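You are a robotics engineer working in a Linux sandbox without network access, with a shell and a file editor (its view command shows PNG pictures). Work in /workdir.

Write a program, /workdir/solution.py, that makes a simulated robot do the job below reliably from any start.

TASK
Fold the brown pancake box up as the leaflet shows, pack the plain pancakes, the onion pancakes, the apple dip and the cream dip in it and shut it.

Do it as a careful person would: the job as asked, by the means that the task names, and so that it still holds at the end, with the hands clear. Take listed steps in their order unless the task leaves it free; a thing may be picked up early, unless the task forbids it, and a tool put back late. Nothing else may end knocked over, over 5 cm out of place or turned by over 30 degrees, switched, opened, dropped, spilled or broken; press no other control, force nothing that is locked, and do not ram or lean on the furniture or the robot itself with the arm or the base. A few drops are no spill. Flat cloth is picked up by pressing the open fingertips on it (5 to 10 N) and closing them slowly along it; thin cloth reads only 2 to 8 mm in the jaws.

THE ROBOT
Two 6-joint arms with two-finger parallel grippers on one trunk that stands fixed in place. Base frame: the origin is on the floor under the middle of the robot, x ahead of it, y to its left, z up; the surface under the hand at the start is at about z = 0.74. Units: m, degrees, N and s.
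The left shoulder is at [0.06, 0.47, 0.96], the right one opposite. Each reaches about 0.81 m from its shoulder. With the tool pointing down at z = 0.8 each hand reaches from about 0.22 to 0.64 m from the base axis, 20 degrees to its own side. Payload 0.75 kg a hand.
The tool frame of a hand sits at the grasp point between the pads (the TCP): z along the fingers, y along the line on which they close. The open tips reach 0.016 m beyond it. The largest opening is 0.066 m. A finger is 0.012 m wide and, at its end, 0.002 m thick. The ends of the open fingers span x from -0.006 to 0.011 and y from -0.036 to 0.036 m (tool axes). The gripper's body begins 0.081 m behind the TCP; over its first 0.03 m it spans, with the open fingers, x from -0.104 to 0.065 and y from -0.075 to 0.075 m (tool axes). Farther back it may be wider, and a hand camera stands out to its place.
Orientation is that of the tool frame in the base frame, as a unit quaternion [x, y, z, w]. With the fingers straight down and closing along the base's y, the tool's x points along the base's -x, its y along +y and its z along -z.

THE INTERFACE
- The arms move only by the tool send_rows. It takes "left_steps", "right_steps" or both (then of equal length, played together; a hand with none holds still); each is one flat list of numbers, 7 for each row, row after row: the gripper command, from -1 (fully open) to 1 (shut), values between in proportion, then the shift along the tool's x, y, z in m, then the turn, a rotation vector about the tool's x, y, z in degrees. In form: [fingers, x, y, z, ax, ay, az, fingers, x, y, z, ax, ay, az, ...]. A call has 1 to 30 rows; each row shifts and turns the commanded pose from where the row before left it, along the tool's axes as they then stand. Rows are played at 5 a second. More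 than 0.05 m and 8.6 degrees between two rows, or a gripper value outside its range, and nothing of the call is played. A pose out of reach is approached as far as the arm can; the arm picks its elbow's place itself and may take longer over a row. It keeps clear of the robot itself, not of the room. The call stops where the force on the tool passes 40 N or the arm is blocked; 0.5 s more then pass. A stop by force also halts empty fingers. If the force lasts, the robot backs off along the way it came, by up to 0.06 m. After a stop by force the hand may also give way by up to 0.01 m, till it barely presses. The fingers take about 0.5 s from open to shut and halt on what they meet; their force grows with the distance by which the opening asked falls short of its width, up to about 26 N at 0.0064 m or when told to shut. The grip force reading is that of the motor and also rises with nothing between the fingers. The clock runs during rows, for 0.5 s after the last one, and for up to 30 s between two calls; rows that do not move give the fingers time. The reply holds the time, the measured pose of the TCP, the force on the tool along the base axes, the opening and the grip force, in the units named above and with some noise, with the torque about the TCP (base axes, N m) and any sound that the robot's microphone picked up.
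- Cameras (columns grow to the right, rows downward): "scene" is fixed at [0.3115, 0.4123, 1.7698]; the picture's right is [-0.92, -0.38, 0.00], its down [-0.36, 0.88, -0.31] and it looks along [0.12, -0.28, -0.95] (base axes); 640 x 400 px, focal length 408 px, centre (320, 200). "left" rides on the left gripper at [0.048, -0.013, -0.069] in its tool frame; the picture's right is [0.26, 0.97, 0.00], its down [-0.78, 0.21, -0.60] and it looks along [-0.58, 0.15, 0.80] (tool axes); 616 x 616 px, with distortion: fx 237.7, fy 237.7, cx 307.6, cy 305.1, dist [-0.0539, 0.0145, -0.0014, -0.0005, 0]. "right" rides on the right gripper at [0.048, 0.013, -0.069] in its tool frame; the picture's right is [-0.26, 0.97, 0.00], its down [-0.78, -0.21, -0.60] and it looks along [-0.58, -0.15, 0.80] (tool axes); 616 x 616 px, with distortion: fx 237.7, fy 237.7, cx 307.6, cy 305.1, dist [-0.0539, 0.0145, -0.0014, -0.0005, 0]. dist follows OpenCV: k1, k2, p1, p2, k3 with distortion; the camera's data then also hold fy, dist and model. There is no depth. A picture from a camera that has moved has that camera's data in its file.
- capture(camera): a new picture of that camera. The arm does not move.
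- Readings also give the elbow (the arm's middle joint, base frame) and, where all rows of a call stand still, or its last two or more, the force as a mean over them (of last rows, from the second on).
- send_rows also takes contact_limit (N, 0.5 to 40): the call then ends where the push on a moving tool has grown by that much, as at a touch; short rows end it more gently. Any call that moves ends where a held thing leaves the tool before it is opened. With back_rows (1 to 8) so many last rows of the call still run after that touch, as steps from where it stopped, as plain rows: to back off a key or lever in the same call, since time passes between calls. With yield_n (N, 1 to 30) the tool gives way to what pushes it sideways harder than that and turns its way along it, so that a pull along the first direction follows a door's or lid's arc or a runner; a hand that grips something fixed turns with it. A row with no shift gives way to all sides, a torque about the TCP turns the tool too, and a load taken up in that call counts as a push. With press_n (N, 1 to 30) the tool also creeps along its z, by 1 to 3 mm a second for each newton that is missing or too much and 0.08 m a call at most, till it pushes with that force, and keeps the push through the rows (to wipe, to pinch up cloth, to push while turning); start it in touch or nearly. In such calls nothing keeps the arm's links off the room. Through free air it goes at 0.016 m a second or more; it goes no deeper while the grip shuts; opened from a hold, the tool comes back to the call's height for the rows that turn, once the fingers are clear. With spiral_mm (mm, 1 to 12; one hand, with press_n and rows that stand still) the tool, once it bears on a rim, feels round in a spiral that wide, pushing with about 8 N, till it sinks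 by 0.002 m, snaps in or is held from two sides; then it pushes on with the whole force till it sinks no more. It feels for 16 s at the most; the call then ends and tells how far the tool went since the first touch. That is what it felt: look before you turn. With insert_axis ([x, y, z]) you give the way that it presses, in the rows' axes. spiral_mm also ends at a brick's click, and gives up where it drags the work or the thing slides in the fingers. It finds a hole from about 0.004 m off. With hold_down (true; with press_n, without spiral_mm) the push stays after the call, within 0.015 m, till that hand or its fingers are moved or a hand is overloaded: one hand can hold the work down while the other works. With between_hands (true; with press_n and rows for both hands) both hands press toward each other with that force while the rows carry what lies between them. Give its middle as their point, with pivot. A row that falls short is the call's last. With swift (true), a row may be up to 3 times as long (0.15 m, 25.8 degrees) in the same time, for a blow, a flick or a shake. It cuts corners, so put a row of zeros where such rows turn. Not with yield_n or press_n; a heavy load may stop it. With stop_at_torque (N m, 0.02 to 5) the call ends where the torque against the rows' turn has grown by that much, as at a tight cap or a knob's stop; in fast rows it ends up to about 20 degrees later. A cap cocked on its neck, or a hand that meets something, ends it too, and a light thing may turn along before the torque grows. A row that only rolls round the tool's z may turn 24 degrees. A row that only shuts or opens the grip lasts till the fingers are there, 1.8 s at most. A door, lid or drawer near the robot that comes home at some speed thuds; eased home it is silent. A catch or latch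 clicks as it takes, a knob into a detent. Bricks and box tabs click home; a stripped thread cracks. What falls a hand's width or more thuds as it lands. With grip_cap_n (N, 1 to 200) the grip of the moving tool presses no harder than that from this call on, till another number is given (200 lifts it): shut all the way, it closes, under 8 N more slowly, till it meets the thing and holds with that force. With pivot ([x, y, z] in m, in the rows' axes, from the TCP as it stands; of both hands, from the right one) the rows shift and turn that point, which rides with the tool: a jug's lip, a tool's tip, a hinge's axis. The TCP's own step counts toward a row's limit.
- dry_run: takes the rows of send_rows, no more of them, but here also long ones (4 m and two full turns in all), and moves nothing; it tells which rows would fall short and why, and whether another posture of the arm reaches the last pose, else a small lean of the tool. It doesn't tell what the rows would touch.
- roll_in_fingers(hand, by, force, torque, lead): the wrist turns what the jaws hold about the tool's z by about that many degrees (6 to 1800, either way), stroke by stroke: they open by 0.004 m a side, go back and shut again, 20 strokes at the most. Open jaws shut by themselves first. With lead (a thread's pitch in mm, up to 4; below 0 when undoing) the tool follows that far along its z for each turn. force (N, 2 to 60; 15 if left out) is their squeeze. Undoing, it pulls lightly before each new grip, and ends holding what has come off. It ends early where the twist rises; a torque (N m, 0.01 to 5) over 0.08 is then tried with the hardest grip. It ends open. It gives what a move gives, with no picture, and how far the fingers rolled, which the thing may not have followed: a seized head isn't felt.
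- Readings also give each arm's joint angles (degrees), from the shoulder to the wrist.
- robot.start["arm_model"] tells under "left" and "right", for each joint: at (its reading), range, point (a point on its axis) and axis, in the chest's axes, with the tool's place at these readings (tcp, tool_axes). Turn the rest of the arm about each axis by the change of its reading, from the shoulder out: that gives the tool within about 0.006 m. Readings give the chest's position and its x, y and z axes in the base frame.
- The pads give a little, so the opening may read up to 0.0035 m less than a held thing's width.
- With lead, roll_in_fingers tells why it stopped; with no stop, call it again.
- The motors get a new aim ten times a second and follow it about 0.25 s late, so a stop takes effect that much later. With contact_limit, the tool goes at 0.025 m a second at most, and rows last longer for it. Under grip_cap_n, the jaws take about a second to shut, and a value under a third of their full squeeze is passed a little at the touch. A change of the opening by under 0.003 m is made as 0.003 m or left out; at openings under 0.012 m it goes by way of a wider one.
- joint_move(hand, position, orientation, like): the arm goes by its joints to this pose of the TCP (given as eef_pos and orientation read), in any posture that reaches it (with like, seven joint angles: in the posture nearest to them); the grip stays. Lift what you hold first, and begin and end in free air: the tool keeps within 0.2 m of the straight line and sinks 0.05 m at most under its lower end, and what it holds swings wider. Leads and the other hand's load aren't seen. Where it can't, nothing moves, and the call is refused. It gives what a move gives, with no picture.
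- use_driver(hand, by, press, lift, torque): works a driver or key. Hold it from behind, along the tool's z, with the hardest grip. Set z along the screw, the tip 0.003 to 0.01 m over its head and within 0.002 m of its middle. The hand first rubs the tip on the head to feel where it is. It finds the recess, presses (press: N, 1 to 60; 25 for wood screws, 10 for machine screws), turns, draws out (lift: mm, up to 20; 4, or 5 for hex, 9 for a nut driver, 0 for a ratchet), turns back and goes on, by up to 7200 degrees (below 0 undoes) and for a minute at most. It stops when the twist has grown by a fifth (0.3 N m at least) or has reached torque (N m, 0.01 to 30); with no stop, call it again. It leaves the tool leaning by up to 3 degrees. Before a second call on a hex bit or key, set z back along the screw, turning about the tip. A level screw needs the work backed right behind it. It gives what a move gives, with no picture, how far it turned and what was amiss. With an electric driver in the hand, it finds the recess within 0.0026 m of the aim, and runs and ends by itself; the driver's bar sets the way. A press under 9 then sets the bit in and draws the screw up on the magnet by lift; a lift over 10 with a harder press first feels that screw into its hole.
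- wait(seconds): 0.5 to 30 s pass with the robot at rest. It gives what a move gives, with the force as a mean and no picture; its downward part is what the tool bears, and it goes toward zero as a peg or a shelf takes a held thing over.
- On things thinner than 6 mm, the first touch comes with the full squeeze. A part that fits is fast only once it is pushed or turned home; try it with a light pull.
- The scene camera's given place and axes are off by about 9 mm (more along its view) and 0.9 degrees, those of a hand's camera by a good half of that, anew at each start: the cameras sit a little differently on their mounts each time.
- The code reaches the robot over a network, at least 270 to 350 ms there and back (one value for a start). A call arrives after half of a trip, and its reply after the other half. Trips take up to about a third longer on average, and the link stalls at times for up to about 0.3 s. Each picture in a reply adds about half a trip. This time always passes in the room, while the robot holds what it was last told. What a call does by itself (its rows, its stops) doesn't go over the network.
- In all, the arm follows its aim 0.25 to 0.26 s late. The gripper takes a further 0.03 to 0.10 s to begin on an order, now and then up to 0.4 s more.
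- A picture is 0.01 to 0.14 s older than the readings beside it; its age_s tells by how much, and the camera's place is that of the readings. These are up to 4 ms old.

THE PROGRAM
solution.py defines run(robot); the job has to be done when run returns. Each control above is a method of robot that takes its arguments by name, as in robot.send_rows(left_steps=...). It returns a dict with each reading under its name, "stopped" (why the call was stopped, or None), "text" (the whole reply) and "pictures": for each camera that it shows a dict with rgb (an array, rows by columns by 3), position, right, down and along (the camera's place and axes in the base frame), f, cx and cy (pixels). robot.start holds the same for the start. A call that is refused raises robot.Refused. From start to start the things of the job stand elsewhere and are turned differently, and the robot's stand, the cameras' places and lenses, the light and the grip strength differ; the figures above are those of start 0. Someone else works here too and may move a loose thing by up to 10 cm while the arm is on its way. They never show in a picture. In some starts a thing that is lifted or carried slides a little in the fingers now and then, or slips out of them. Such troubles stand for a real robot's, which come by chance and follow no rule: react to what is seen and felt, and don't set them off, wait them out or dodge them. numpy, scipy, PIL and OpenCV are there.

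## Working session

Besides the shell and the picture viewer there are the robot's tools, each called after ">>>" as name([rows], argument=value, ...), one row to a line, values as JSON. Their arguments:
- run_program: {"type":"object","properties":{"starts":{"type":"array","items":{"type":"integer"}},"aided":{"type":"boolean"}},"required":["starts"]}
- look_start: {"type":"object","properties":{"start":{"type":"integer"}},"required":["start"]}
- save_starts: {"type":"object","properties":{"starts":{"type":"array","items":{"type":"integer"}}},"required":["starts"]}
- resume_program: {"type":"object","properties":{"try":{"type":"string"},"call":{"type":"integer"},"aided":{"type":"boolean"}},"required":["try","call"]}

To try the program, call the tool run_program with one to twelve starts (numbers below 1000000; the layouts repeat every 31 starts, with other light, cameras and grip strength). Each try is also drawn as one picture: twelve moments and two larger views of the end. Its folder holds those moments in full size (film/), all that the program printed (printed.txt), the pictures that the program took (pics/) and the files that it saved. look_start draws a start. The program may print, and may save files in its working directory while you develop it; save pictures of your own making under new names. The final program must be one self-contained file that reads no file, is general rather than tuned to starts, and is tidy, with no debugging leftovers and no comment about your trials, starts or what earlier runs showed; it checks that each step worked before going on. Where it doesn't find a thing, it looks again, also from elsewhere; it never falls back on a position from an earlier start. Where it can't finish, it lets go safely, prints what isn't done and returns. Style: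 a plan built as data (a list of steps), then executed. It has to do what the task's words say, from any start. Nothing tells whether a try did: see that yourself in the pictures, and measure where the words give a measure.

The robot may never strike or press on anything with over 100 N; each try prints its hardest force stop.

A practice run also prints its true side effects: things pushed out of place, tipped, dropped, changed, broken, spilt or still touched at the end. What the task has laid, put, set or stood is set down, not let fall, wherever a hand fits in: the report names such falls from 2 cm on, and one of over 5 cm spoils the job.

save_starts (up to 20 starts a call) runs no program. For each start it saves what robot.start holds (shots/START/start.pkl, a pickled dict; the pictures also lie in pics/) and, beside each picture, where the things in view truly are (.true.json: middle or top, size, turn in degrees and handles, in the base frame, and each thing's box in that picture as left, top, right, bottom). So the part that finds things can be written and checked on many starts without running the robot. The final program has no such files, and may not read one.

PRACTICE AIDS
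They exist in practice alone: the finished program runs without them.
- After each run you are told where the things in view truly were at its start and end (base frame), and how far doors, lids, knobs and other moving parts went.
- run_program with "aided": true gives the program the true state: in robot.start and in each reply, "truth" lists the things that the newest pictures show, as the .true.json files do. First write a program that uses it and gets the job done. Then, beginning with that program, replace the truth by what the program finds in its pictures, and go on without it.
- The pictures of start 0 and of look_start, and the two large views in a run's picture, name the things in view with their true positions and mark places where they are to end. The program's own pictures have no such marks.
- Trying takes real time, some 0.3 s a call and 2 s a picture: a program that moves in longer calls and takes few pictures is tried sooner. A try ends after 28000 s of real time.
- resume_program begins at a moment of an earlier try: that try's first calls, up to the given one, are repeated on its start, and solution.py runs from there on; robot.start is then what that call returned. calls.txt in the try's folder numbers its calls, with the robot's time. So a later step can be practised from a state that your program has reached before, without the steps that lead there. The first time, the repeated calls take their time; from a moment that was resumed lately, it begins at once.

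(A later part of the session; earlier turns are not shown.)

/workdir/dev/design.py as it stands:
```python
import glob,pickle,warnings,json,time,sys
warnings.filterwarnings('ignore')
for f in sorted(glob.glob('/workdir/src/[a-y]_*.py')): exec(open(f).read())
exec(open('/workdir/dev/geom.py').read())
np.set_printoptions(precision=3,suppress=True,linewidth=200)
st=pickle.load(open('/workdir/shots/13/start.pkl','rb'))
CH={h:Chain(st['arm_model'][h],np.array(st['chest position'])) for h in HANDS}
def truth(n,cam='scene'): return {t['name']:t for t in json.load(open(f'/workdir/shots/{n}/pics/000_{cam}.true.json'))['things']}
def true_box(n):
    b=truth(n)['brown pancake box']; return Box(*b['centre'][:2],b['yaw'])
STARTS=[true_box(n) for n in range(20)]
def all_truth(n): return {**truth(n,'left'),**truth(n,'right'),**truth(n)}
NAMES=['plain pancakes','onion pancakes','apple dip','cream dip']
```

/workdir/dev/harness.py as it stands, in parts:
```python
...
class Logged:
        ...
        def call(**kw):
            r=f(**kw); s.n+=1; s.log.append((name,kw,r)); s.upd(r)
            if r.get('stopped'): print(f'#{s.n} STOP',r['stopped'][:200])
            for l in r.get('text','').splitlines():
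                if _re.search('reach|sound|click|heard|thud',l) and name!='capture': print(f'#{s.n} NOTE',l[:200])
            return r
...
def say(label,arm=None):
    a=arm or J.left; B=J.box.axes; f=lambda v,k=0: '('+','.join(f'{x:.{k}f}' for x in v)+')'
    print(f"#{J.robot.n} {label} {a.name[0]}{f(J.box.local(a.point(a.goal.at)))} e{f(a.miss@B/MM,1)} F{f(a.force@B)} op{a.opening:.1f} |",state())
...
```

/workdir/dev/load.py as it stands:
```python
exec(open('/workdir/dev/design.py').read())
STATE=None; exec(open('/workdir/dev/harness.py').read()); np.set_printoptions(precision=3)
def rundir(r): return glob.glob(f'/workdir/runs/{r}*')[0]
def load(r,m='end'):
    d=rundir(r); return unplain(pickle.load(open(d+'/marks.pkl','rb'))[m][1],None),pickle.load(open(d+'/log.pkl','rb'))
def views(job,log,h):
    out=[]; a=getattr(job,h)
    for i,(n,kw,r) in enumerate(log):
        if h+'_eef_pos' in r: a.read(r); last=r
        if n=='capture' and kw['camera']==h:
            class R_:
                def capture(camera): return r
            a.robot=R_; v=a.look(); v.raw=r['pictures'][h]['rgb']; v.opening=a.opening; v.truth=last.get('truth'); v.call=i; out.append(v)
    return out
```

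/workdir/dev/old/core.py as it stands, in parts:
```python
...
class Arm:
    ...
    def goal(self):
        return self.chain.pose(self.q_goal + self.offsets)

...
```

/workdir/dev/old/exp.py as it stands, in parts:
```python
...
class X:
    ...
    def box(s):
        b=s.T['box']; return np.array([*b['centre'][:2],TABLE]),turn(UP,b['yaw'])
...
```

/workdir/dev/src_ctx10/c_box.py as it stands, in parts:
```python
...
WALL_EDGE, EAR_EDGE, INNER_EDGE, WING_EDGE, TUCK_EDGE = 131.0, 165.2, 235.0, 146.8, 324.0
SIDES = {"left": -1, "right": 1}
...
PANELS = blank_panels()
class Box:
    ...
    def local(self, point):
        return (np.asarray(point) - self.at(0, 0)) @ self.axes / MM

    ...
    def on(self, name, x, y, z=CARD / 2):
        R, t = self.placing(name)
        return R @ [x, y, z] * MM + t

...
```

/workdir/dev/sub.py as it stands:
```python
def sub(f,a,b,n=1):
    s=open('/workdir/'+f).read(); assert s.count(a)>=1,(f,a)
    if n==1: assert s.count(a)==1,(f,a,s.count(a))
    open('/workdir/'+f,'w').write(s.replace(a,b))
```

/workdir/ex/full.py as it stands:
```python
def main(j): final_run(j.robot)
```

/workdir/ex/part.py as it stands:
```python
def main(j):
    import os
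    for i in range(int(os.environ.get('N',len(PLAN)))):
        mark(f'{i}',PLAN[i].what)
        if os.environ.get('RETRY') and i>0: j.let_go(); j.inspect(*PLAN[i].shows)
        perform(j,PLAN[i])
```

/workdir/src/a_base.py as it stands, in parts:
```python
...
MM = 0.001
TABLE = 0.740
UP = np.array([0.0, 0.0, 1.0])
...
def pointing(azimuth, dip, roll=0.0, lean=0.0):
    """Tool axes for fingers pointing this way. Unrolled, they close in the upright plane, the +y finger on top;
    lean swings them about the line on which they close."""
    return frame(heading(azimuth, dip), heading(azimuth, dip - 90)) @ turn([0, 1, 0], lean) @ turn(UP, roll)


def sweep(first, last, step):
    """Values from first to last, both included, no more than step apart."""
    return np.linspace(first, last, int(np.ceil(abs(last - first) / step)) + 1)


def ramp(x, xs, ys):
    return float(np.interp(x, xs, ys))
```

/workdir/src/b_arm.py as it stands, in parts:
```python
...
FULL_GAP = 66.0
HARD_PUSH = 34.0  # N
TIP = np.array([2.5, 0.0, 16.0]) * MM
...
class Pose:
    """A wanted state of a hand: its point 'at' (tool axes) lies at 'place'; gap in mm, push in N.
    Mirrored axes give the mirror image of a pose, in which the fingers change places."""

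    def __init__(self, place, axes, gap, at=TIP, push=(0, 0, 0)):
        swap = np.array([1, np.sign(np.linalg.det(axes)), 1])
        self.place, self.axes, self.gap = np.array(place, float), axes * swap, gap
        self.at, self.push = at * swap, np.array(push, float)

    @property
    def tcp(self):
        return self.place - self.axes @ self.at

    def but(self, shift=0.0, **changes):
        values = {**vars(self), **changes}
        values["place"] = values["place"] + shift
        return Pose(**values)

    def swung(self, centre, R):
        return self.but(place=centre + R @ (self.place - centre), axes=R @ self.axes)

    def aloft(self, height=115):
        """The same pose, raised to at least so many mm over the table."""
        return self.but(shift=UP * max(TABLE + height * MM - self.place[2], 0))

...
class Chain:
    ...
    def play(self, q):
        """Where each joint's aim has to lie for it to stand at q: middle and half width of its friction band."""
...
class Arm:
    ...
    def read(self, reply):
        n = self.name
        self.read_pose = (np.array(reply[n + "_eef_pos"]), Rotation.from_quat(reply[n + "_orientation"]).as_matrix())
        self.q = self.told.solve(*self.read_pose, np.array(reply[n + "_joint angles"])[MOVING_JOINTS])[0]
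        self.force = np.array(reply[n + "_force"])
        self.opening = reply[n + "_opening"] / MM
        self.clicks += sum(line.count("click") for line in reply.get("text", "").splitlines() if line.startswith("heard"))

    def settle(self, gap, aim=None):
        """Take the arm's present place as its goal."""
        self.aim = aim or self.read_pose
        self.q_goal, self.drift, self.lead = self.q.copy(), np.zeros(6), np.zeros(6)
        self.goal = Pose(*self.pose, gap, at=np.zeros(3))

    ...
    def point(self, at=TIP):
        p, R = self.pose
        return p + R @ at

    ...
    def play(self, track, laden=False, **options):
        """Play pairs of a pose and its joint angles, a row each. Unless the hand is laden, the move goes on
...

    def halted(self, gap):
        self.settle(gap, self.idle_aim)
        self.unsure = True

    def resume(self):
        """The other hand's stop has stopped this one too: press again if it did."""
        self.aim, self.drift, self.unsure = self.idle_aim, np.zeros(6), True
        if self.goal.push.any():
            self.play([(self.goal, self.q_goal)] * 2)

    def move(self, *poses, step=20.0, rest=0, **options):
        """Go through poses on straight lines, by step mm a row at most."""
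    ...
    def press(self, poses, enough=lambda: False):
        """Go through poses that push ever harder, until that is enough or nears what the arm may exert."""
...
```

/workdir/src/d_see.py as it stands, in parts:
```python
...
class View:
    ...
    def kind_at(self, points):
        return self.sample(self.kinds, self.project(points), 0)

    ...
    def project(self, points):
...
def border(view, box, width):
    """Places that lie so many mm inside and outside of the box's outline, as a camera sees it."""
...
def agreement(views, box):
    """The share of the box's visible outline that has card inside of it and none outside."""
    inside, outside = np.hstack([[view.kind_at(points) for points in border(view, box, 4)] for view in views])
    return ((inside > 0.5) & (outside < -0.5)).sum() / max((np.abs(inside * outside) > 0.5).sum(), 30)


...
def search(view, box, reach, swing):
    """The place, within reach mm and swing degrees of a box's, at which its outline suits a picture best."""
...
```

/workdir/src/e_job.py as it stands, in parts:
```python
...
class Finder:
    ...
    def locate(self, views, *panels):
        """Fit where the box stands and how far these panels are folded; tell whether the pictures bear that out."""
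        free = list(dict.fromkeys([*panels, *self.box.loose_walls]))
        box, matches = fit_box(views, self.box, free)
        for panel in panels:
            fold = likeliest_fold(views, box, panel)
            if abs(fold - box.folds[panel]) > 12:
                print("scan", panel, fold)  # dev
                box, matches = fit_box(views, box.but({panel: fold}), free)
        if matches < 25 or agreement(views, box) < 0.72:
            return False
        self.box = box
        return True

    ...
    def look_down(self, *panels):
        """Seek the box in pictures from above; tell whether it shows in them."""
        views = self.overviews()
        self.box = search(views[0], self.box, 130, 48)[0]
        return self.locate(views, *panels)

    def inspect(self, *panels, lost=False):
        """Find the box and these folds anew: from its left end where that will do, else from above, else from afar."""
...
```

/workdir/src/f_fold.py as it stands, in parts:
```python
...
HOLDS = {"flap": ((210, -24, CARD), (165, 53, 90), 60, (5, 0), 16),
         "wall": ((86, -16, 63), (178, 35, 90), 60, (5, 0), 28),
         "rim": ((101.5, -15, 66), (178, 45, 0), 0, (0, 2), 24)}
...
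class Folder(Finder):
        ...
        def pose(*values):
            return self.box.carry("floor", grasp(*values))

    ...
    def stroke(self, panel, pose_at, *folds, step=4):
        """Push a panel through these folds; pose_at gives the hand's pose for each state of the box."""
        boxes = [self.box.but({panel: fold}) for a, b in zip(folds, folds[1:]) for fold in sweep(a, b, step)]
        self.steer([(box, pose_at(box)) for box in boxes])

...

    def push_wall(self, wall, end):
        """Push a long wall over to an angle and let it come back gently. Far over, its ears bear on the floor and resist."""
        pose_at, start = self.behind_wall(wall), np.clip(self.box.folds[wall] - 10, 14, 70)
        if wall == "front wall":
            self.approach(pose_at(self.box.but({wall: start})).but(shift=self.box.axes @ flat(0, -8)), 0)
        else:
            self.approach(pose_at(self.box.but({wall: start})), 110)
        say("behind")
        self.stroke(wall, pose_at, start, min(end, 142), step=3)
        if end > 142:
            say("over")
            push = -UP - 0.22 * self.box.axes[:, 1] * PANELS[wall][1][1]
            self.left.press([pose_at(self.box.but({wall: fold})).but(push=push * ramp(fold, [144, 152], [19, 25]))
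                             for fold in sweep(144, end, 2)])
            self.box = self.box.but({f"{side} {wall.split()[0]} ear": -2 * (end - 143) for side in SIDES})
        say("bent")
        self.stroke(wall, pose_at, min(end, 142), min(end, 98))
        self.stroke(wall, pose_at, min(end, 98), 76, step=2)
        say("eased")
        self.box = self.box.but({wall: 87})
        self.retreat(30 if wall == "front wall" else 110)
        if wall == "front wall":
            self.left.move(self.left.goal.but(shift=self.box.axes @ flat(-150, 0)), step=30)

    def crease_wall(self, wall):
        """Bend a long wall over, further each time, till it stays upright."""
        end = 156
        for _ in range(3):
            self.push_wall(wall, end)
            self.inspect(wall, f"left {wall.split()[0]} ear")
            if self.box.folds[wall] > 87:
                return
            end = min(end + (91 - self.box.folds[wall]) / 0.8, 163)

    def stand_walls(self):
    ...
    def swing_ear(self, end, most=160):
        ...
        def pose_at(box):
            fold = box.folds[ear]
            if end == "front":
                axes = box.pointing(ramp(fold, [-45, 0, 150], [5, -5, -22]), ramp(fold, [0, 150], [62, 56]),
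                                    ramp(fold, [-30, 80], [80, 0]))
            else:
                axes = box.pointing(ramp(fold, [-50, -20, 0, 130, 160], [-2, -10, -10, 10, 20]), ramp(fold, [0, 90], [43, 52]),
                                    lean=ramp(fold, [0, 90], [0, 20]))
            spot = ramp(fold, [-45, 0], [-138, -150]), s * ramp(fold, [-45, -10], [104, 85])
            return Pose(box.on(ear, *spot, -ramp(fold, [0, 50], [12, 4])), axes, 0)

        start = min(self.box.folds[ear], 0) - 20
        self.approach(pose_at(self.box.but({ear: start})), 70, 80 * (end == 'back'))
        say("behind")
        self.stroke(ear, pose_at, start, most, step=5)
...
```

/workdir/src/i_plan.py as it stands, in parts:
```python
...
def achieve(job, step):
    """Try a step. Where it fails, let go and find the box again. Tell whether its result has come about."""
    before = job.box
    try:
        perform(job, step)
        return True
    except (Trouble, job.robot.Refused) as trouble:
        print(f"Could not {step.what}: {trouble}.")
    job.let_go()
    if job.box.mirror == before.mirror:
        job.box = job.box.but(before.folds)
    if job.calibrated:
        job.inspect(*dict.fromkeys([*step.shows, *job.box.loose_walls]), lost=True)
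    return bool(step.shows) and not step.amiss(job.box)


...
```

```bash
cd /workdir && python3 - <<'E'
exec(open('/workdir/dev/sub.py').read())
sub('src/b_arm.py','''        self.aim, self.drift, self.unsure = self.idle_aim, np.zeros(6), True
        if self.goal.push.any():
            self.play([(self.goal, self.q_goal)] * 2)
''','''        goal = self.goal
        self.halted(goal.gap)
        if goal.push.any():
            self.move(goal)
''')
sub('src/b_arm.py','''    @property
    def idle_aim(self):
        """The aim that a stop leaves, under which the hand barely presses."""
        return self.told.pose(self.q + self.told.play(self.q)[0])

    def halted(self, gap):
        self.settle(gap, self.idle_aim)
''','''    def halted(self, gap):
        """A stop leaves the aim where the hand barely presses."""
        self.settle(gap, self.told.pose(self.q + self.told.play(self.q)[0]))
''')
sub('src/b_arm.py','HARD_PUSH = 34.0','HARD_PUSH = 35.0')
sub('src/f_fold.py','(5, 0), 28),','(5, 0), 24),')
sub('src/f_fold.py','''    def push_wall(self, wall, end):
        """Push a long wall over to an angle and let it come back gently. Far over, its ears bear on the floor and resist."""
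''','''    def push_wall(self, wall, end, beyond=0):
        """Push a long wall over to an angle, or so many mm beyond where its ears bear on the floor. Let it come back gently."""
''')
sub('src/f_fold.py','''        self.stroke(wall, pose_at, start, min(end, 142), step=3)
        if end > 142:
            say("over")
            push = -UP - 0.22 * self.box.axes[:, 1] * PANELS[wall][1][1]
            self.left.press([pose_at(self.box.but({wall: fold})).but(push=push * ramp(fold, [144, 152], [19, 25]))
                             for fold in sweep(144, end, 2)])
            self.box = self.box.but({f"{side} {wall.split()[0]} ear": -2 * (end - 143) for side in SIDES})
        say("bent")
        self.stroke(wall, pose_at, min(end, 142), min(end, 98))
''','''        self.stroke(wall, pose_at, start, end, step=3)
        if beyond:
            say("over")
            push = -UP - 0.22 * self.box.axes[:, 1] * PANELS[wall][1][1]
            first, *harder = [pose_at(self.box.but({wall: fold})).but(push=push * ramp(fold, [144, 152], [19, 24]))
                              for fold in sweep(144, 166, 1.5)]
            self.left.press([first])
            bearing = self.left.point()
            self.left.press(harder, lambda: np.linalg.norm(self.left.point() - bearing) > beyond * MM)
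        say("bent")
        self.stroke(wall, pose_at, end, min(end, 98))
''')
sub('src/f_fold.py','''        end = 156
        for _ in range(3):
            self.push_wall(wall, end)
            self.inspect(wall, f"left {wall.split()[0]} ear")
            if self.box.folds[wall] > 87:
                return
            end = min(end + (91 - self.box.folds[wall]) / 0.8, 163)
''','''        near_ear, far_ear = (f"{side} {wall.split()[0]} ear" for side in SIDES)
        for beyond in (7.5, 5, 5):
            self.push_wall(wall, 142, beyond)
            self.box = self.box.but({near_ear: -22})
            self.inspect(wall, near_ear)
            self.box = self.box.but({far_ear: self.box.folds[near_ear]})
            if self.box.folds[wall] > 87:
                return
''')
sub('src/f_fold.py','''            fold = box.folds[ear]
            if end == "front":
                axes = box.pointing(ramp(fold, [-45, 0, 150], [5, -5, -22]), ramp(fold, [0, 150], [62, 56]),
                                    ramp(fold, [-30, 80], [80, 0]))
            else:
                axes = box.pointing(ramp(fold, [-50, -20, 0, 130, 160], [-2, -10, -10, 10, 20]), ramp(fold, [0, 90], [43, 52]),
                                    lean=ramp(fold, [0, 90], [0, 20]))
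            spot = ramp(fold, [-45, 0], [-138, -150]), s * ramp(fold, [-45, -10], [104, 85])
            return Pose(box.on(ear, *spot, -ramp(fold, [0, 50], [12, 4])), axes, 0)

        start = min(self.box.folds[ear], 0) - 20
''','''            fold = box.folds[ear]
            if end == "front":
                axes = box.pointing(ramp(fold, [-45, 0, 150], [-12, -5, -22]), ramp(fold, [0, 150], [62, 56]),
                                    ramp(fold, [-30, 80], [80, 0]))
            else:
                axes = box.pointing(ramp(fold, [-45, -10, 0, 130, 160], [2, -10, -10, 10, 20]),
                                    ramp(fold, [-30, 0, 90], [50, 43, 52]), lean=ramp(fold, [0, 90], [0, 20]))
            y, straight = s * ramp(fold, [-45, -10], [104, 85]), box.but({ear: max(fold, 0)})
            outward = box.on(ear, -EAR_EDGE, y) - straight.on(ear, -EAR_EDGE, y)
            return Pose(straight.on(ear, -150, y, -ramp(fold, [0, 50], [12, 4])) + outward, axes, 0)

        start = min(self.box.folds[ear], 0) - 14
''')
E
cat > dev/ov.py <<'E'
# ov.py run mark call... : silhouettes with the verdict of agreement()
exec(open('/workdir/dev/load.py').read())
run,mk=sys.argv[1:3]; job,log=load(run,mk); base=min(m[0] for m in pickle.load(open(rundir(run)+'/marks.pkl','rb')).values()); box=job.box; ims=[]
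for v in views(job,log,'left'):
    if str(v.call+base) in sys.argv[3:]:
        im=cv2.resize(np.clip(v.rgb,0,255).astype(np.uint8)[...,::-1].copy(),None,fx=1.3,fy=1.3); a,b=border(v,box,4)
        for p,i,o in zip(v.project((a+b)/2),v.kind_at(a),v.kind_at(b)):
            c=(200,200,200) if abs(i*o)<=.5 else (0,255,0) if i>.5 and o<-.5 else (0,0,255) if i<0 else (255,0,255)
            cv2.circle(im,tuple(np.round(p*1.3).astype(int)),2,c,-1)
        ims.append(im); print(v.call+base,agreement([v],box))
cv2.imwrite('/tmp/ov.png',np.hstack(ims))
E
grep -n capture runs/061*/calls.txt | sed -n 1,200p | awk '{print $1}' | cut -d: -f2 | tr '\n' ' '; python3 dev/ov.py 061 "18'" 277 278 279 280
```

```text
1 4 6 9 11 13 15 17 19 23 25 27 29 31 33 36 46 48 70 72 74 83 85 87 96 98 108 110 126 128 144 146 162 164 193 195 228 230 243 245 250 259 261 278 280 300 302 341 343 374 376 407 409 443 445 447 450 452 278 0.898936170212766
280 0.7534883720930232
```

View /tmp/ov.png

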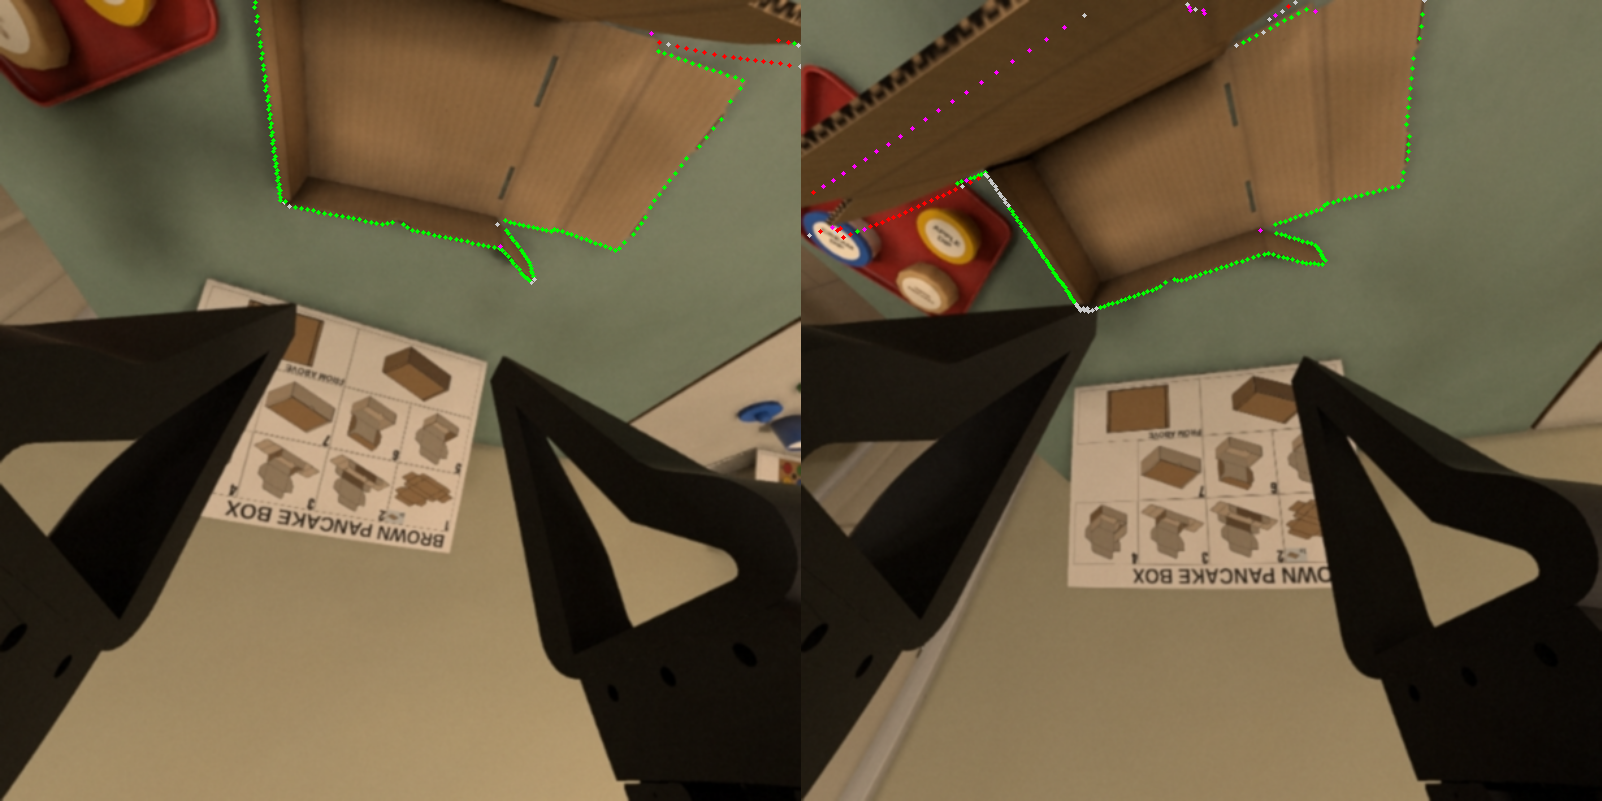

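```bash
cd /workdir && cat > /tmp/t.py <<'E'
exec(open('/workdir/dev/load.py').read())
for mk,calls in [("24''''",(443,445)),("24''''",(450,452)),("24'",(341,343)),("18",(278,280))]:
    job,log=load('061',mk); box=job.box; V=[v for v in views(job,log,'left') if v.call in calls]
    T=[t for n,kw,r in log[:calls[1]+2] for t in r.get('truth',[]) if t['name']=='brown pancake box'][-1]
    for panels in [(),('lid',),('left outer','lid')]:
        job.box=search(V[0],box,130,48)[0]; t=time.time()
        ok=job.locate(V,*panels); print(mk,panels,ok,job.box.local([*T['centre'][:2],TABLE]).round(0),round(job.box.yaw-T['yaw'])%360,round(time.time()-t,1))
E
python3 /tmp/t.py
```

```text
  fit [-1.3 -0.3  0.4] [0.2 0.2 0.1] 164 agree 0.47
24'''' () False [-6. -2.  0.] 0 0.4
  fit [-1.2 -0.1 -0. ] [0.2 0.2 0.1] 179 agree 0.51 lid -1+-0
24'''' ('lid',) False [-6. -2.  0.] 0 1.0
  fit [-1.4 -0.2 -0. ] [0.2 0.2 0.1] 305 agree 0.96 left outer 89+-0 lid -1+-0
24'''' ('left outer', 'lid') True [-7. -4.  0.] 0 1.9
  fit [ 1.3  2.7 -0.7] [0.1 0.5 0.1] 287 agree 0.52
24'''' () False [76. -5.  0.] 0 0.4
  fit [ 1.5  4.6 -0.7] [0.1 0.6 0. ] 356 agree 0.50 lid -1+-0
24'''' ('lid',) False [76. -5.  0.] 0 1.1
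  fit [ 1.5  4.5 -0.7] [0.1 0.7 0. ] 358 agree 0.50 left outer 49+-8 lid -1+-0
scan left outer 18
  fit [0.4 8.4 0. ] [0.1 0.7 0. ] 350 agree 0.54 left outer 17+-8 lid -1+-0
24'''' ('left outer', 'lid') False [76. -5.  0.] 0 2.3
  fit [1.2 1.7 1.2] [0.2 0.1 0.1] 281 agree 0.78
24' () True [-7. -4.  0.] 0 0.3
  fit [1.5 1.7 0.9] [0.2 0.1 0.1] 288 agree 0.87 lid -1+-0
24' ('lid',) True [-7. -4.  0.] 0 1.1
  fit [1.3 2.5 0.9] [0.2 0.2 0.1] 287 agree 0.88 left outer 52+-0 lid -1+-0
24' ('left outer', 'lid') True [-6. -4.  0.] 0 1.7
  fit [ 1.   2.2 -0.6] [0.2 0.2 0.1] 305 agree 0.82
18 () True [-6. -4.  0.] 0 0.3
  fit [ 1.   2.2 -0.5] [0.2 0.2 0.1] 308 agree 0.95 lid -3+-0
18 ('lid',) True [-6. -4.  0.] 0 1.0
  fit [ 1.   2.2 -0.6] [0.2 0.2 0.1] 308 agree 0.95 left outer -0+-0 lid -3+-0
18 ('left outer', 'lid') True [-6. -4.  0.] 0 1.7
```

```bash
cd /workdir && python3 - <<'E'
exec(open('/workdir/dev/sub.py').read())
sub('src/e_job.py','''        return self.locate(views, *panels)

    def inspect''','''        return self.locate(views, *panels, *["lid"] * (self.box.folds["back wall"] > 30))

    def inspect''')
sub('src/e_job.py','''        for panel in panels:
            fold = likeliest''','''        for panel in dict.fromkeys(panels):
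            fold = likeliest''')
sub('src/i_plan.py','''job.inspect(*dict.fromkeys([*step.shows, *job.box.loose_walls]), lost=True)''','''job.inspect(*step.shows, *job.box.loose_walls, "left outer", lost=True)''')
E
grep -n "bool \* \|(self.box.folds\[\"back wall\"\] > 30)" src/e_job.py; sed -i 's/\*\["lid"\] \* (self.box.folds\["back wall"\] > 30))/*["lid"] * bool(self.box.folds["back wall"] > 30))/' src/e_job.py
T=1 LIM=10 python3 dev/mock.py ex/part.py 11 | grep -E '^  !|MOCK|TROUB|Error' | grep -v "fetch\|press_side" | cut -c1-200; ./mk.py ex/full.py
```

```text
95:        return self.locate(views, *panels, *["lid"] * (self.box.folds["back wall"] > 30))
```

>>> run_program(starts=[11], aided=true)

```text
start 11: the program ran to its end; ended at 1703 s after 647 calls; force stops 1, the hardest at 40 N; side effects: cake box right dust is still touched; cake box right roll is still touched; picture: runs/062_start11/film.png
truly, at the start (base frame, m): brown pancake box middle [0.35, 0.166, 0.741], turned -55.0 degrees; plain pancakes middle [0.54, -0.158, 0.757], turned -71.0 degrees; brown pancake box inside top [0.353, 0.169, 0.743], turned -55.0 degrees; onion pancakes middle [0.476, -0.266, 0.757], turned -71.0 degrees; apple dip middle [0.566, -0.235, 0.757], turned -71.0 degrees; cream dip middle [0.449, -0.189, 0.757], turned -71.0 degrees; brown pancake box front wall middle [0.268, 0.108, 0.741], turned to 0.0 degrees (shut 90.0, open 0.0); brown pancake box right front ear middle [0.345, 0.002, 0.741], turned to -0.0 degrees (shut 90.0, open 0.0); brown pancake box left front ear middle [0.193, 0.216, 0.741], turned to -0.0 degrees (shut 90.0, open 0.0); brown pancake box right outer wall middle [0.428, 0.056, 0.741], turned to 0.0 degrees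 (shut 90.0, open 0.0); brown pancake box left outer wall middle [0.272, 0.276, 0.741], turned to 0.0 degrees (shut 90.0, open 0.0); small red tray middle [0.508, -0.212, 0.746], turned -71.0 degrees; brown pancake box right wall top middle [0.448, 0.028, 0.741], turned to 0.0 degrees (shut 90.0, open 0.0); brown pancake box left wall top middle [0.252, 0.305, 0.741], turned to 0.0 degrees (shut 90.0, open 0.0); brown pancake box back wall middle [0.432, 0.225, 0.741], turned to -0.0 degrees (shut 90.0, open 0.0); brown pancake box right inner wall middle [0.468, 0.0, 0.741], turned to 0.0 degrees (shut 90.0, open 0.0)
truly, at the end (base frame, m): brown pancake box middle [0.361, -0.297, 0.869], turned -82.0 degrees; plain pancakes middle [0.396, -0.255, 0.811], turned -142.0 degrees; brown pancake box inside top [0.365, -0.295, 0.869], turned -82.0 degrees; onion pancakes middle [0.398, -0.277, 0.861], turned -141.0 degrees; apple dip middle [0.334, -0.257, 0.813], turned -137.0 degrees; cream dip middle [0.343, -0.278, 0.862], turned -137.0 degrees; brown pancake box right wall top middle [0.365, -0.278, 0.986], turned to 89.1 degrees (shut 90.0, open 0.0); brown pancake box right lid wing middle [0.388, -0.217, 0.993], turned to 110.4 degrees (shut 90.0, open 0.0); brown pancake box right outer wall middle [0.366, -0.308, 0.977], turned to 89.5 degrees (shut 90.0, open 0.0); brown pancake box right front ear middle [0.327, -0.309, 0.974], turned to 89.6 degrees (shut 90.0, open 0.0); brown pancake box lid middle [0.405, -0.178, 0.917], turned to 19.0 degrees (shut 90.0, open 0.0); brown pancake box tuck flap middle [0.353, -0.12, 0.945], turned to 65.6 degrees (shut 90.0, open 0.0); brown pancake box front wall middle [0.291, -0.271, 0.884], turned to 89.6 degrees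 (shut 90.0, open 0.0); brown pancake box back wall middle [0.429, -0.265, 0.879], turned to 90.1 degrees (shut 90.0, open 0.0); brown pancake box left lid wing middle [0.377, -0.148, 0.83], turned to 86.8 degrees (shut 90.0, open 0.0); brown pancake box left wall top middle [0.354, -0.2, 0.802], turned to 93.9 degrees (shut 90.0, open 0.0)
truly, parts that move: brown pancake box front wall turns from 90 (shut) to 0 (open) degrees: 0 at the start, 0 to 156 on the way, 89.6 at the end; brown pancake box right front ear turns from 90 (shut) to 0 (open) degrees: -0 at the start, -53.4 to 172 on the way, 89.6 at the end; brown pancake box left front ear turns from 90 (shut) to 0 (open) degrees: -0 at the start, -53.4 to 156.2 on the way, 89.6 at the end; brown pancake box right outer wall turns from 90 (shut) to 0 (open) degrees: 0 at the start, -6.6 to 90.4 on the way, 89.5 at the end; brown pancake box left outer wall turns from 90 (shut) to 0 (open) degrees: 0 at the start, -0.4 to 90.6 on the way, 89.6 at the end; brown pancake box right wall top turns from 90 (shut) to 0 (open) degrees: 0 at the start, -0.7 to 95.2 on the way, 89.1 at the end; brown pancake box left wall top turns from 90 (shut) to 0 (open) degrees: 0 at the start, -1.1 to 97.9 on the way, 93.9 at the end; brown pancake box back wall turns from 90 (shut) to 0 (open) degrees: -0 at the start, -0 to 154.7 on the way, 90.1 at the end
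,1.4) F(-13,-10,6) op49.6 | d(-11,5,1) bw~90 fw~89 lbe=90 liw=85 llw=88 low=90 lwt=94 rfe=90 riw=86 rlw=105 row=90 rwt=93
#597 swung 130 r(-67,44,120) e(-0.6,2.4,0.4) F(-11,-11,6) op49.5 | d(-11,5,1) bw~88 lbe=90 liw=85 llw=88 low=90 lwt=94 l=-4 rbe=90 riw=86 rlw=136 rwt=93
#598 swung 166 r(-60,75,117) e(-8.4,9.2,-0.6) F(-10,-10,8) op49.0 | d(-11,5,1) bw~85 lbe=90 liw=85 llw=88 low=90 lwt=94 l=-8 rbe=90 riw=86 rlw=172 rwt=93
#599 eased r(-102,32,115) e(0.7,1.8,-3.1) F(12,11,-8) op49.6 | d(-11,5,1) bw~89 lbe=90 liw=85 llw=88 low=90 lwt=94 rbe=90 riw=86 rlw=93 row=90 rwt=93
  fit [ 0.2  2.  -1.1] [0.2 0.1 0.1] 354 agree 0.99 right wing 95+-1 lid -1+-0
#609 looked l(-358,-103,223) e(2.2,0.4,2.9) F(2,0,5) op65.5 | d(-11,8,2) bw~89 fw=90 lbe=90 liw=85 llw=88 low=90 lwt=94 rlw=93 tf=66
== 34'' lower the lid #609 t=1610 d(-11,8,2) bw~89 fw=90 lbe=90 liw=85 llw=88 low=90 lwt=94 rlw=93 tf=66
#612 hold r(100,-13,63) e(-1.1,1.6,-3.2) F(-1,1,24) op0.0 | d(-11,8,2) bw=89 fw=90 rbe=90 rfe=90 riw=85 rlw=93 row=90 rwt=94 tf=66
#614 behind l(-20,96,173) e(-0.2,3.5,0.6) F(-1,1,4) op0.0 | d(-11,8,2) bw~89 fw=90 llw=88 rbe=90 rfe=90 riw=84 rlw=93 row=90 rwt=95 tf=66
#615 broken l(-20,33,166) e(0.4,1.5,-2.1) F(9,14,0) op0.0 | d(-11,8,2) bw~91 fw=90 llw=88 l=19 rbe=90 rfe=90 riw=84 rlw=93 row=90 rwt=95 tf=66
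#616 lowered l(-20,-10,138) e(-0.0,2.3,-0.4) F(8,13,1) op0.0 | d(-11,8,2) bw~91 fw~89 llw=88 lwt=94 l=46 rbe=90 rfe=90 riw=84 rlw=93 row=90 rwt=95 tf=66
#617 far l(-20,-29,109) e(0.0,2.3,-0.8) F(1,3,6) op0.0 | d(-11,8,2) bw~91 fw=90 llw=88 l=65 rbe=90 rfe=90 riw=84 rlw=93 row=90 rwt=95 tf=66
#618 eased l(-21,16,160) e(-0.6,1.7,-0.4) F(-7,-10,-1) op0.0 | d(-11,8,2) bw~91 fw=90 llw=88 l=35 rbe=90 rfe=90 riw=84 rlw=93 row=90 rwt=95 tf=66
  fit [-1.5 -1.3 -0.1] [0.2 0.2 0.2] 182 agree 0.89 lid 34+-0
scan lid 87
  fit [0.6 0.1 0. ] [0.2 0.2 0.2] 193 agree 0.88 lid 88+-0
#624 looked l(-200,-16,119) e(1.5,3.0,-0.7) F(2,0,2) op66.0 | d(-12,9,2) bw~91 fw=90 llw=88 lwt=94 l=34 rbe=90 rfe=90 riw=84 rlw=93 row=90 rwt=95
Could not lower the lid: the lid stands at 88 degrees.
  fit [0. 0. 0.] [8. 8. 4.] 0 agree 0.00 lid -1+-8 left outer 90+-8
scan lid 42
  fit [0. 0. 0.] [8. 8. 4.] 0 agree 0.00 lid 42+-8 left outer 90+-8
  fit [0. 0. 0.] [8. 8. 4.] 0 agree 0.00 lid -1+-8 left outer 90+-8
Stopped, since the box is not to be found. Not done: lower the lid; shut the lid; take the hands away.
== end  #647 t=1703 d(629,65,-95) tilt67 bw=90 fw=90 liw=86 lwt=94 l=19 rlw=110 row=90 rwt=89 tf=66
```

```bash
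cd /workdir; F=runs/062_start11/printed.txt; wc -l $F; grep -nE "^==|Could|STOP|NOTE|scan" $F | cut -c1-170 | awk 'NR<=95'
```

```text
341 runs/062_start11/printed.txt
1:== 0 find the flat box #0 t=0 d(79,-41,35) 
7:== 1 lift the left back ear #34 t=82 d(-9,8,1) bw~0 fw~0 
15:== 2 raise the back wall #49 t=118 d(-9,9,1) bw~0 fw~0 lbe=21
28:== 3 lift the left inner wall #69 t=171 d(-12,6,1) bw~55 fw~1 lbe=6
36:== 4 lift the front wall #82 t=206 d(-12,6,1) bw~55 fw~1 lbe=6 liw=20
44:== 5 raise the front wall #95 t=245 d(-13,6,1) bw~55 fw~19 lbe=6 liw=20
50:== 6 crease the front wall #107 t=285 d(-13,6,2) bw~55 fw~69 lbe=6 liw=20
63:== 7 crease the back wall #124 t=330 d(-13,6,2) bw~54 fw~91 lbe=6 lfe=-28 liw=20 rfe=-28
84:== 8 swing in the left back ear #153 t=409 d(-14,6,2) bw~91 fw~91 lfe=-28 liw=20 rbe=-25 rfe=-28
88:== 9 swing in the left front ear #160 t=438 d(-14,6,2) bw~85 fw~91 lbe=90 lfe=-28 liw=20 rfe=-28
94:== 10 square the left back ear #171 t=470 d(-12,6,1) bw~78 fw~85 lbe=71 lfe=87 liw=20 rbe=-25 rfe=-28
95:#174 STOP stopped in row 6 (left hand): the force on the tool passed its limit at 40 N (the readings are from after the stop); the commanded pose is now the measured o
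96:Could not square the left back ear: the left arm was held up: stopped in row 6 (left hand): the force on the tool passed its limit at 40 N (the readings are from after
99:== 8' swing in the left back ear #193 t=522 d(-12,6,1) bw~91 fw=85 lbe=71 lfe=87 liw=20
104:== 9' swing in the left front ear #203 t=562 d(-14,4,2) bw~85 fw~82 lbe=92 lfe=69 liw=20 rfe=-28
110:== 10' square the left back ear #214 t=593 d(-13,6,1) bw~85 fw~82 lfe=90 liw=20 rbe=-25 rfe=-28
112:== 11' square the left front ear #221 t=614 d(-13,6,1) bw~85 fw~82 lbe=90 lfe=90 liw=20 rfe=-28
114:== 12' stand the long walls upright for the left end #227 t=625 d(-13,6,1) bw~85 fw~82 lbe=90 lfe=89 liw=20 rfe=-28
118:Could not stand the long walls upright for the left end: the left arm does not reach [0.58 0.53 0.92].
121:== 12'' stand the long walls upright for the left end #250 t=672 d(-13,6,1) bw~85 fw=91 lbe=90 lfe=89 liw=20
128:== 13'' raise the left outer wall #263 t=708 d(-12,6,2) bw~88 fw~91 lfe=89 liw=20 rbe=-25 rfe=-28
133:== 14'' roll the left inner wall down #270 t=737 d(-12,9,1) bw~88 fw~91 lbe=92 lfe=90 liw=30 low=51 lwt=42 rfe=-28
136:#275 STOP stopped in row 4 (left hand): the held thing left the tool; the commanded pose is now the measured one
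137:#276 STOP stopped in row 1 (left hand): the held thing left the tool; the commanded pose is now the measured one
140:#281 STOP stopped in row 4 (left hand): the held thing left the tool; the commanded pose is now the measured one
141:#283 NOTE heard: click, click
144:== 15'' press the left tabs home #285 t=770 d(-13,9,1) bw~88 fw~91 lbe=90 lfe=90 liw=99 low=90 lwt=80 rfe=-28
147:== 16'' turn the box round #293 t=786 d(-13,9,1) bw~88 fw~91 lfe=90 liw=91 low=90 lwt=89 rbe=-25 rfe=-28
155:== 17'' lift the right inner wall #316 t=844 d(-12,10,2) bw=88 fw=91 rbe=-25 rfe=-28
164:== 18'' swing in the right back ear #332 t=888 d(-12,6,1) bw=88 fw=88 lbe=90 lfe=90 liw=85 low=90 lwt=95 riw=22
168:== 19'' swing in the right front ear #339 t=916 d(-12,6,1) bw~89 fw=88 lbe=90 lfe=90 liw=85 low=90 lwt=95 rbe=86 riw=22
174:== 20'' square the right back ear #350 t=948 d(-12,6,1) bw=89 fw=88 lbe=90 lfe=90 liw=85 low=90 lwt=95 riw=22
176:== 21'' square the right front ear #356 t=963 d(-12,6,1) bw~89 fw=88 lbe=90 lfe=90 liw=85 low=90 lwt=95 rfe=96 riw=22
178:== 22'' stand the long walls upright for the right end #362 t=973 d(-12,6,1) bw=89 fw=88 lbe=90 lfe=90 liw=85 low=90 lwt=95 rfe=90 riw=22
179:== 23'' raise the right outer wall #362 t=973 d(-12,6,1) bw=89 fw=88 lbe=90 lfe=90 liw=85 low=90 lwt=95 rfe=90 riw=22
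184:== 24'' roll the right inner wall down #369 t=998 d(-12,6,1) bw~89 fw~88 lbe=90 lfe=90 liw=85 low=90 lwt=95 rbe=86 rfe=90 riw=33 row=50 rwt=42
189:#377 STOP stopped in row 5 (left hand): the held thing left the tool; the commanded pose is now the measured one
192:== 25'' press the right tabs home #381 t=1026 d(-12,6,1) bw~89 fw~88 lbe=90 lfe=90 liw=85 low=90 lwt=95 rfe=90 riw=100 row=90 rwt=80
193:#385 NOTE heard: click, click
196:== 26'' turn the box back #389 t=1042 d(-11,6,1) bw=89 fw=89 lbe=90 lfe=90 liw=85 low=90 lwt=95 rwt=90
204:== 27'' pack the plain pancakes #412 t=1100 d(-12,7,2) bw=89 fw=89 lbe=90 lfe=90 liw=85 low=90 lwt=94
227:== 28'' pack the onion pancakes #447 t=1183 d(-13,7,2) bw=89 fw=89 lbe=90 liw=85 low=90 lwt=94 rwt=88
249:== 29'' pack the apple dip #481 t=1269 d(-13,7,2) bw=89 fw=89 lbe=90 liw=85 low=90 lwt=94 rwt=88
271:== 30'' pack the cream dip #515 t=1356 d(-13,7,2) bw=89 fw=89 lbe=90 liw=85 low=90 lwt=94 rwt=88
293:== 31'' bend the lid's end flap #550 t=1442 d(-13,7,2) bw=89 fw=89 lbe=90 lfe=90 liw=85 low=90 lwt=94
301:== 32'' bend the lid's left wing #568 t=1492 d(-12,8,2) bw=90 fw=90 rbe=90 rfe=90 riw=86 row=90 rwt=94 tf=66
312:== 33'' bend the lid's right wing #584 t=1539 d(-11,8,2) bw=89 fw=90 rbe=90 rfe=90 riw=86 row=90 rwt=94 tf=66
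324:== 34'' lower the lid #609 t=1610 d(-11,8,2) bw~89 fw=90 lbe=90 liw=85 llw=88 low=90 lwt=94 rlw=93 tf=66
332:scan lid 87
335:Could not lower the lid: the lid stands at 88 degrees.
337:scan lid 42
341:== end  #647 t=1703 d(629,65,-95) tilt67 bw=90 fw=90 liw=86 lwt=94 l=19 rlw=110 row=90 rwt=89 tf=66
```

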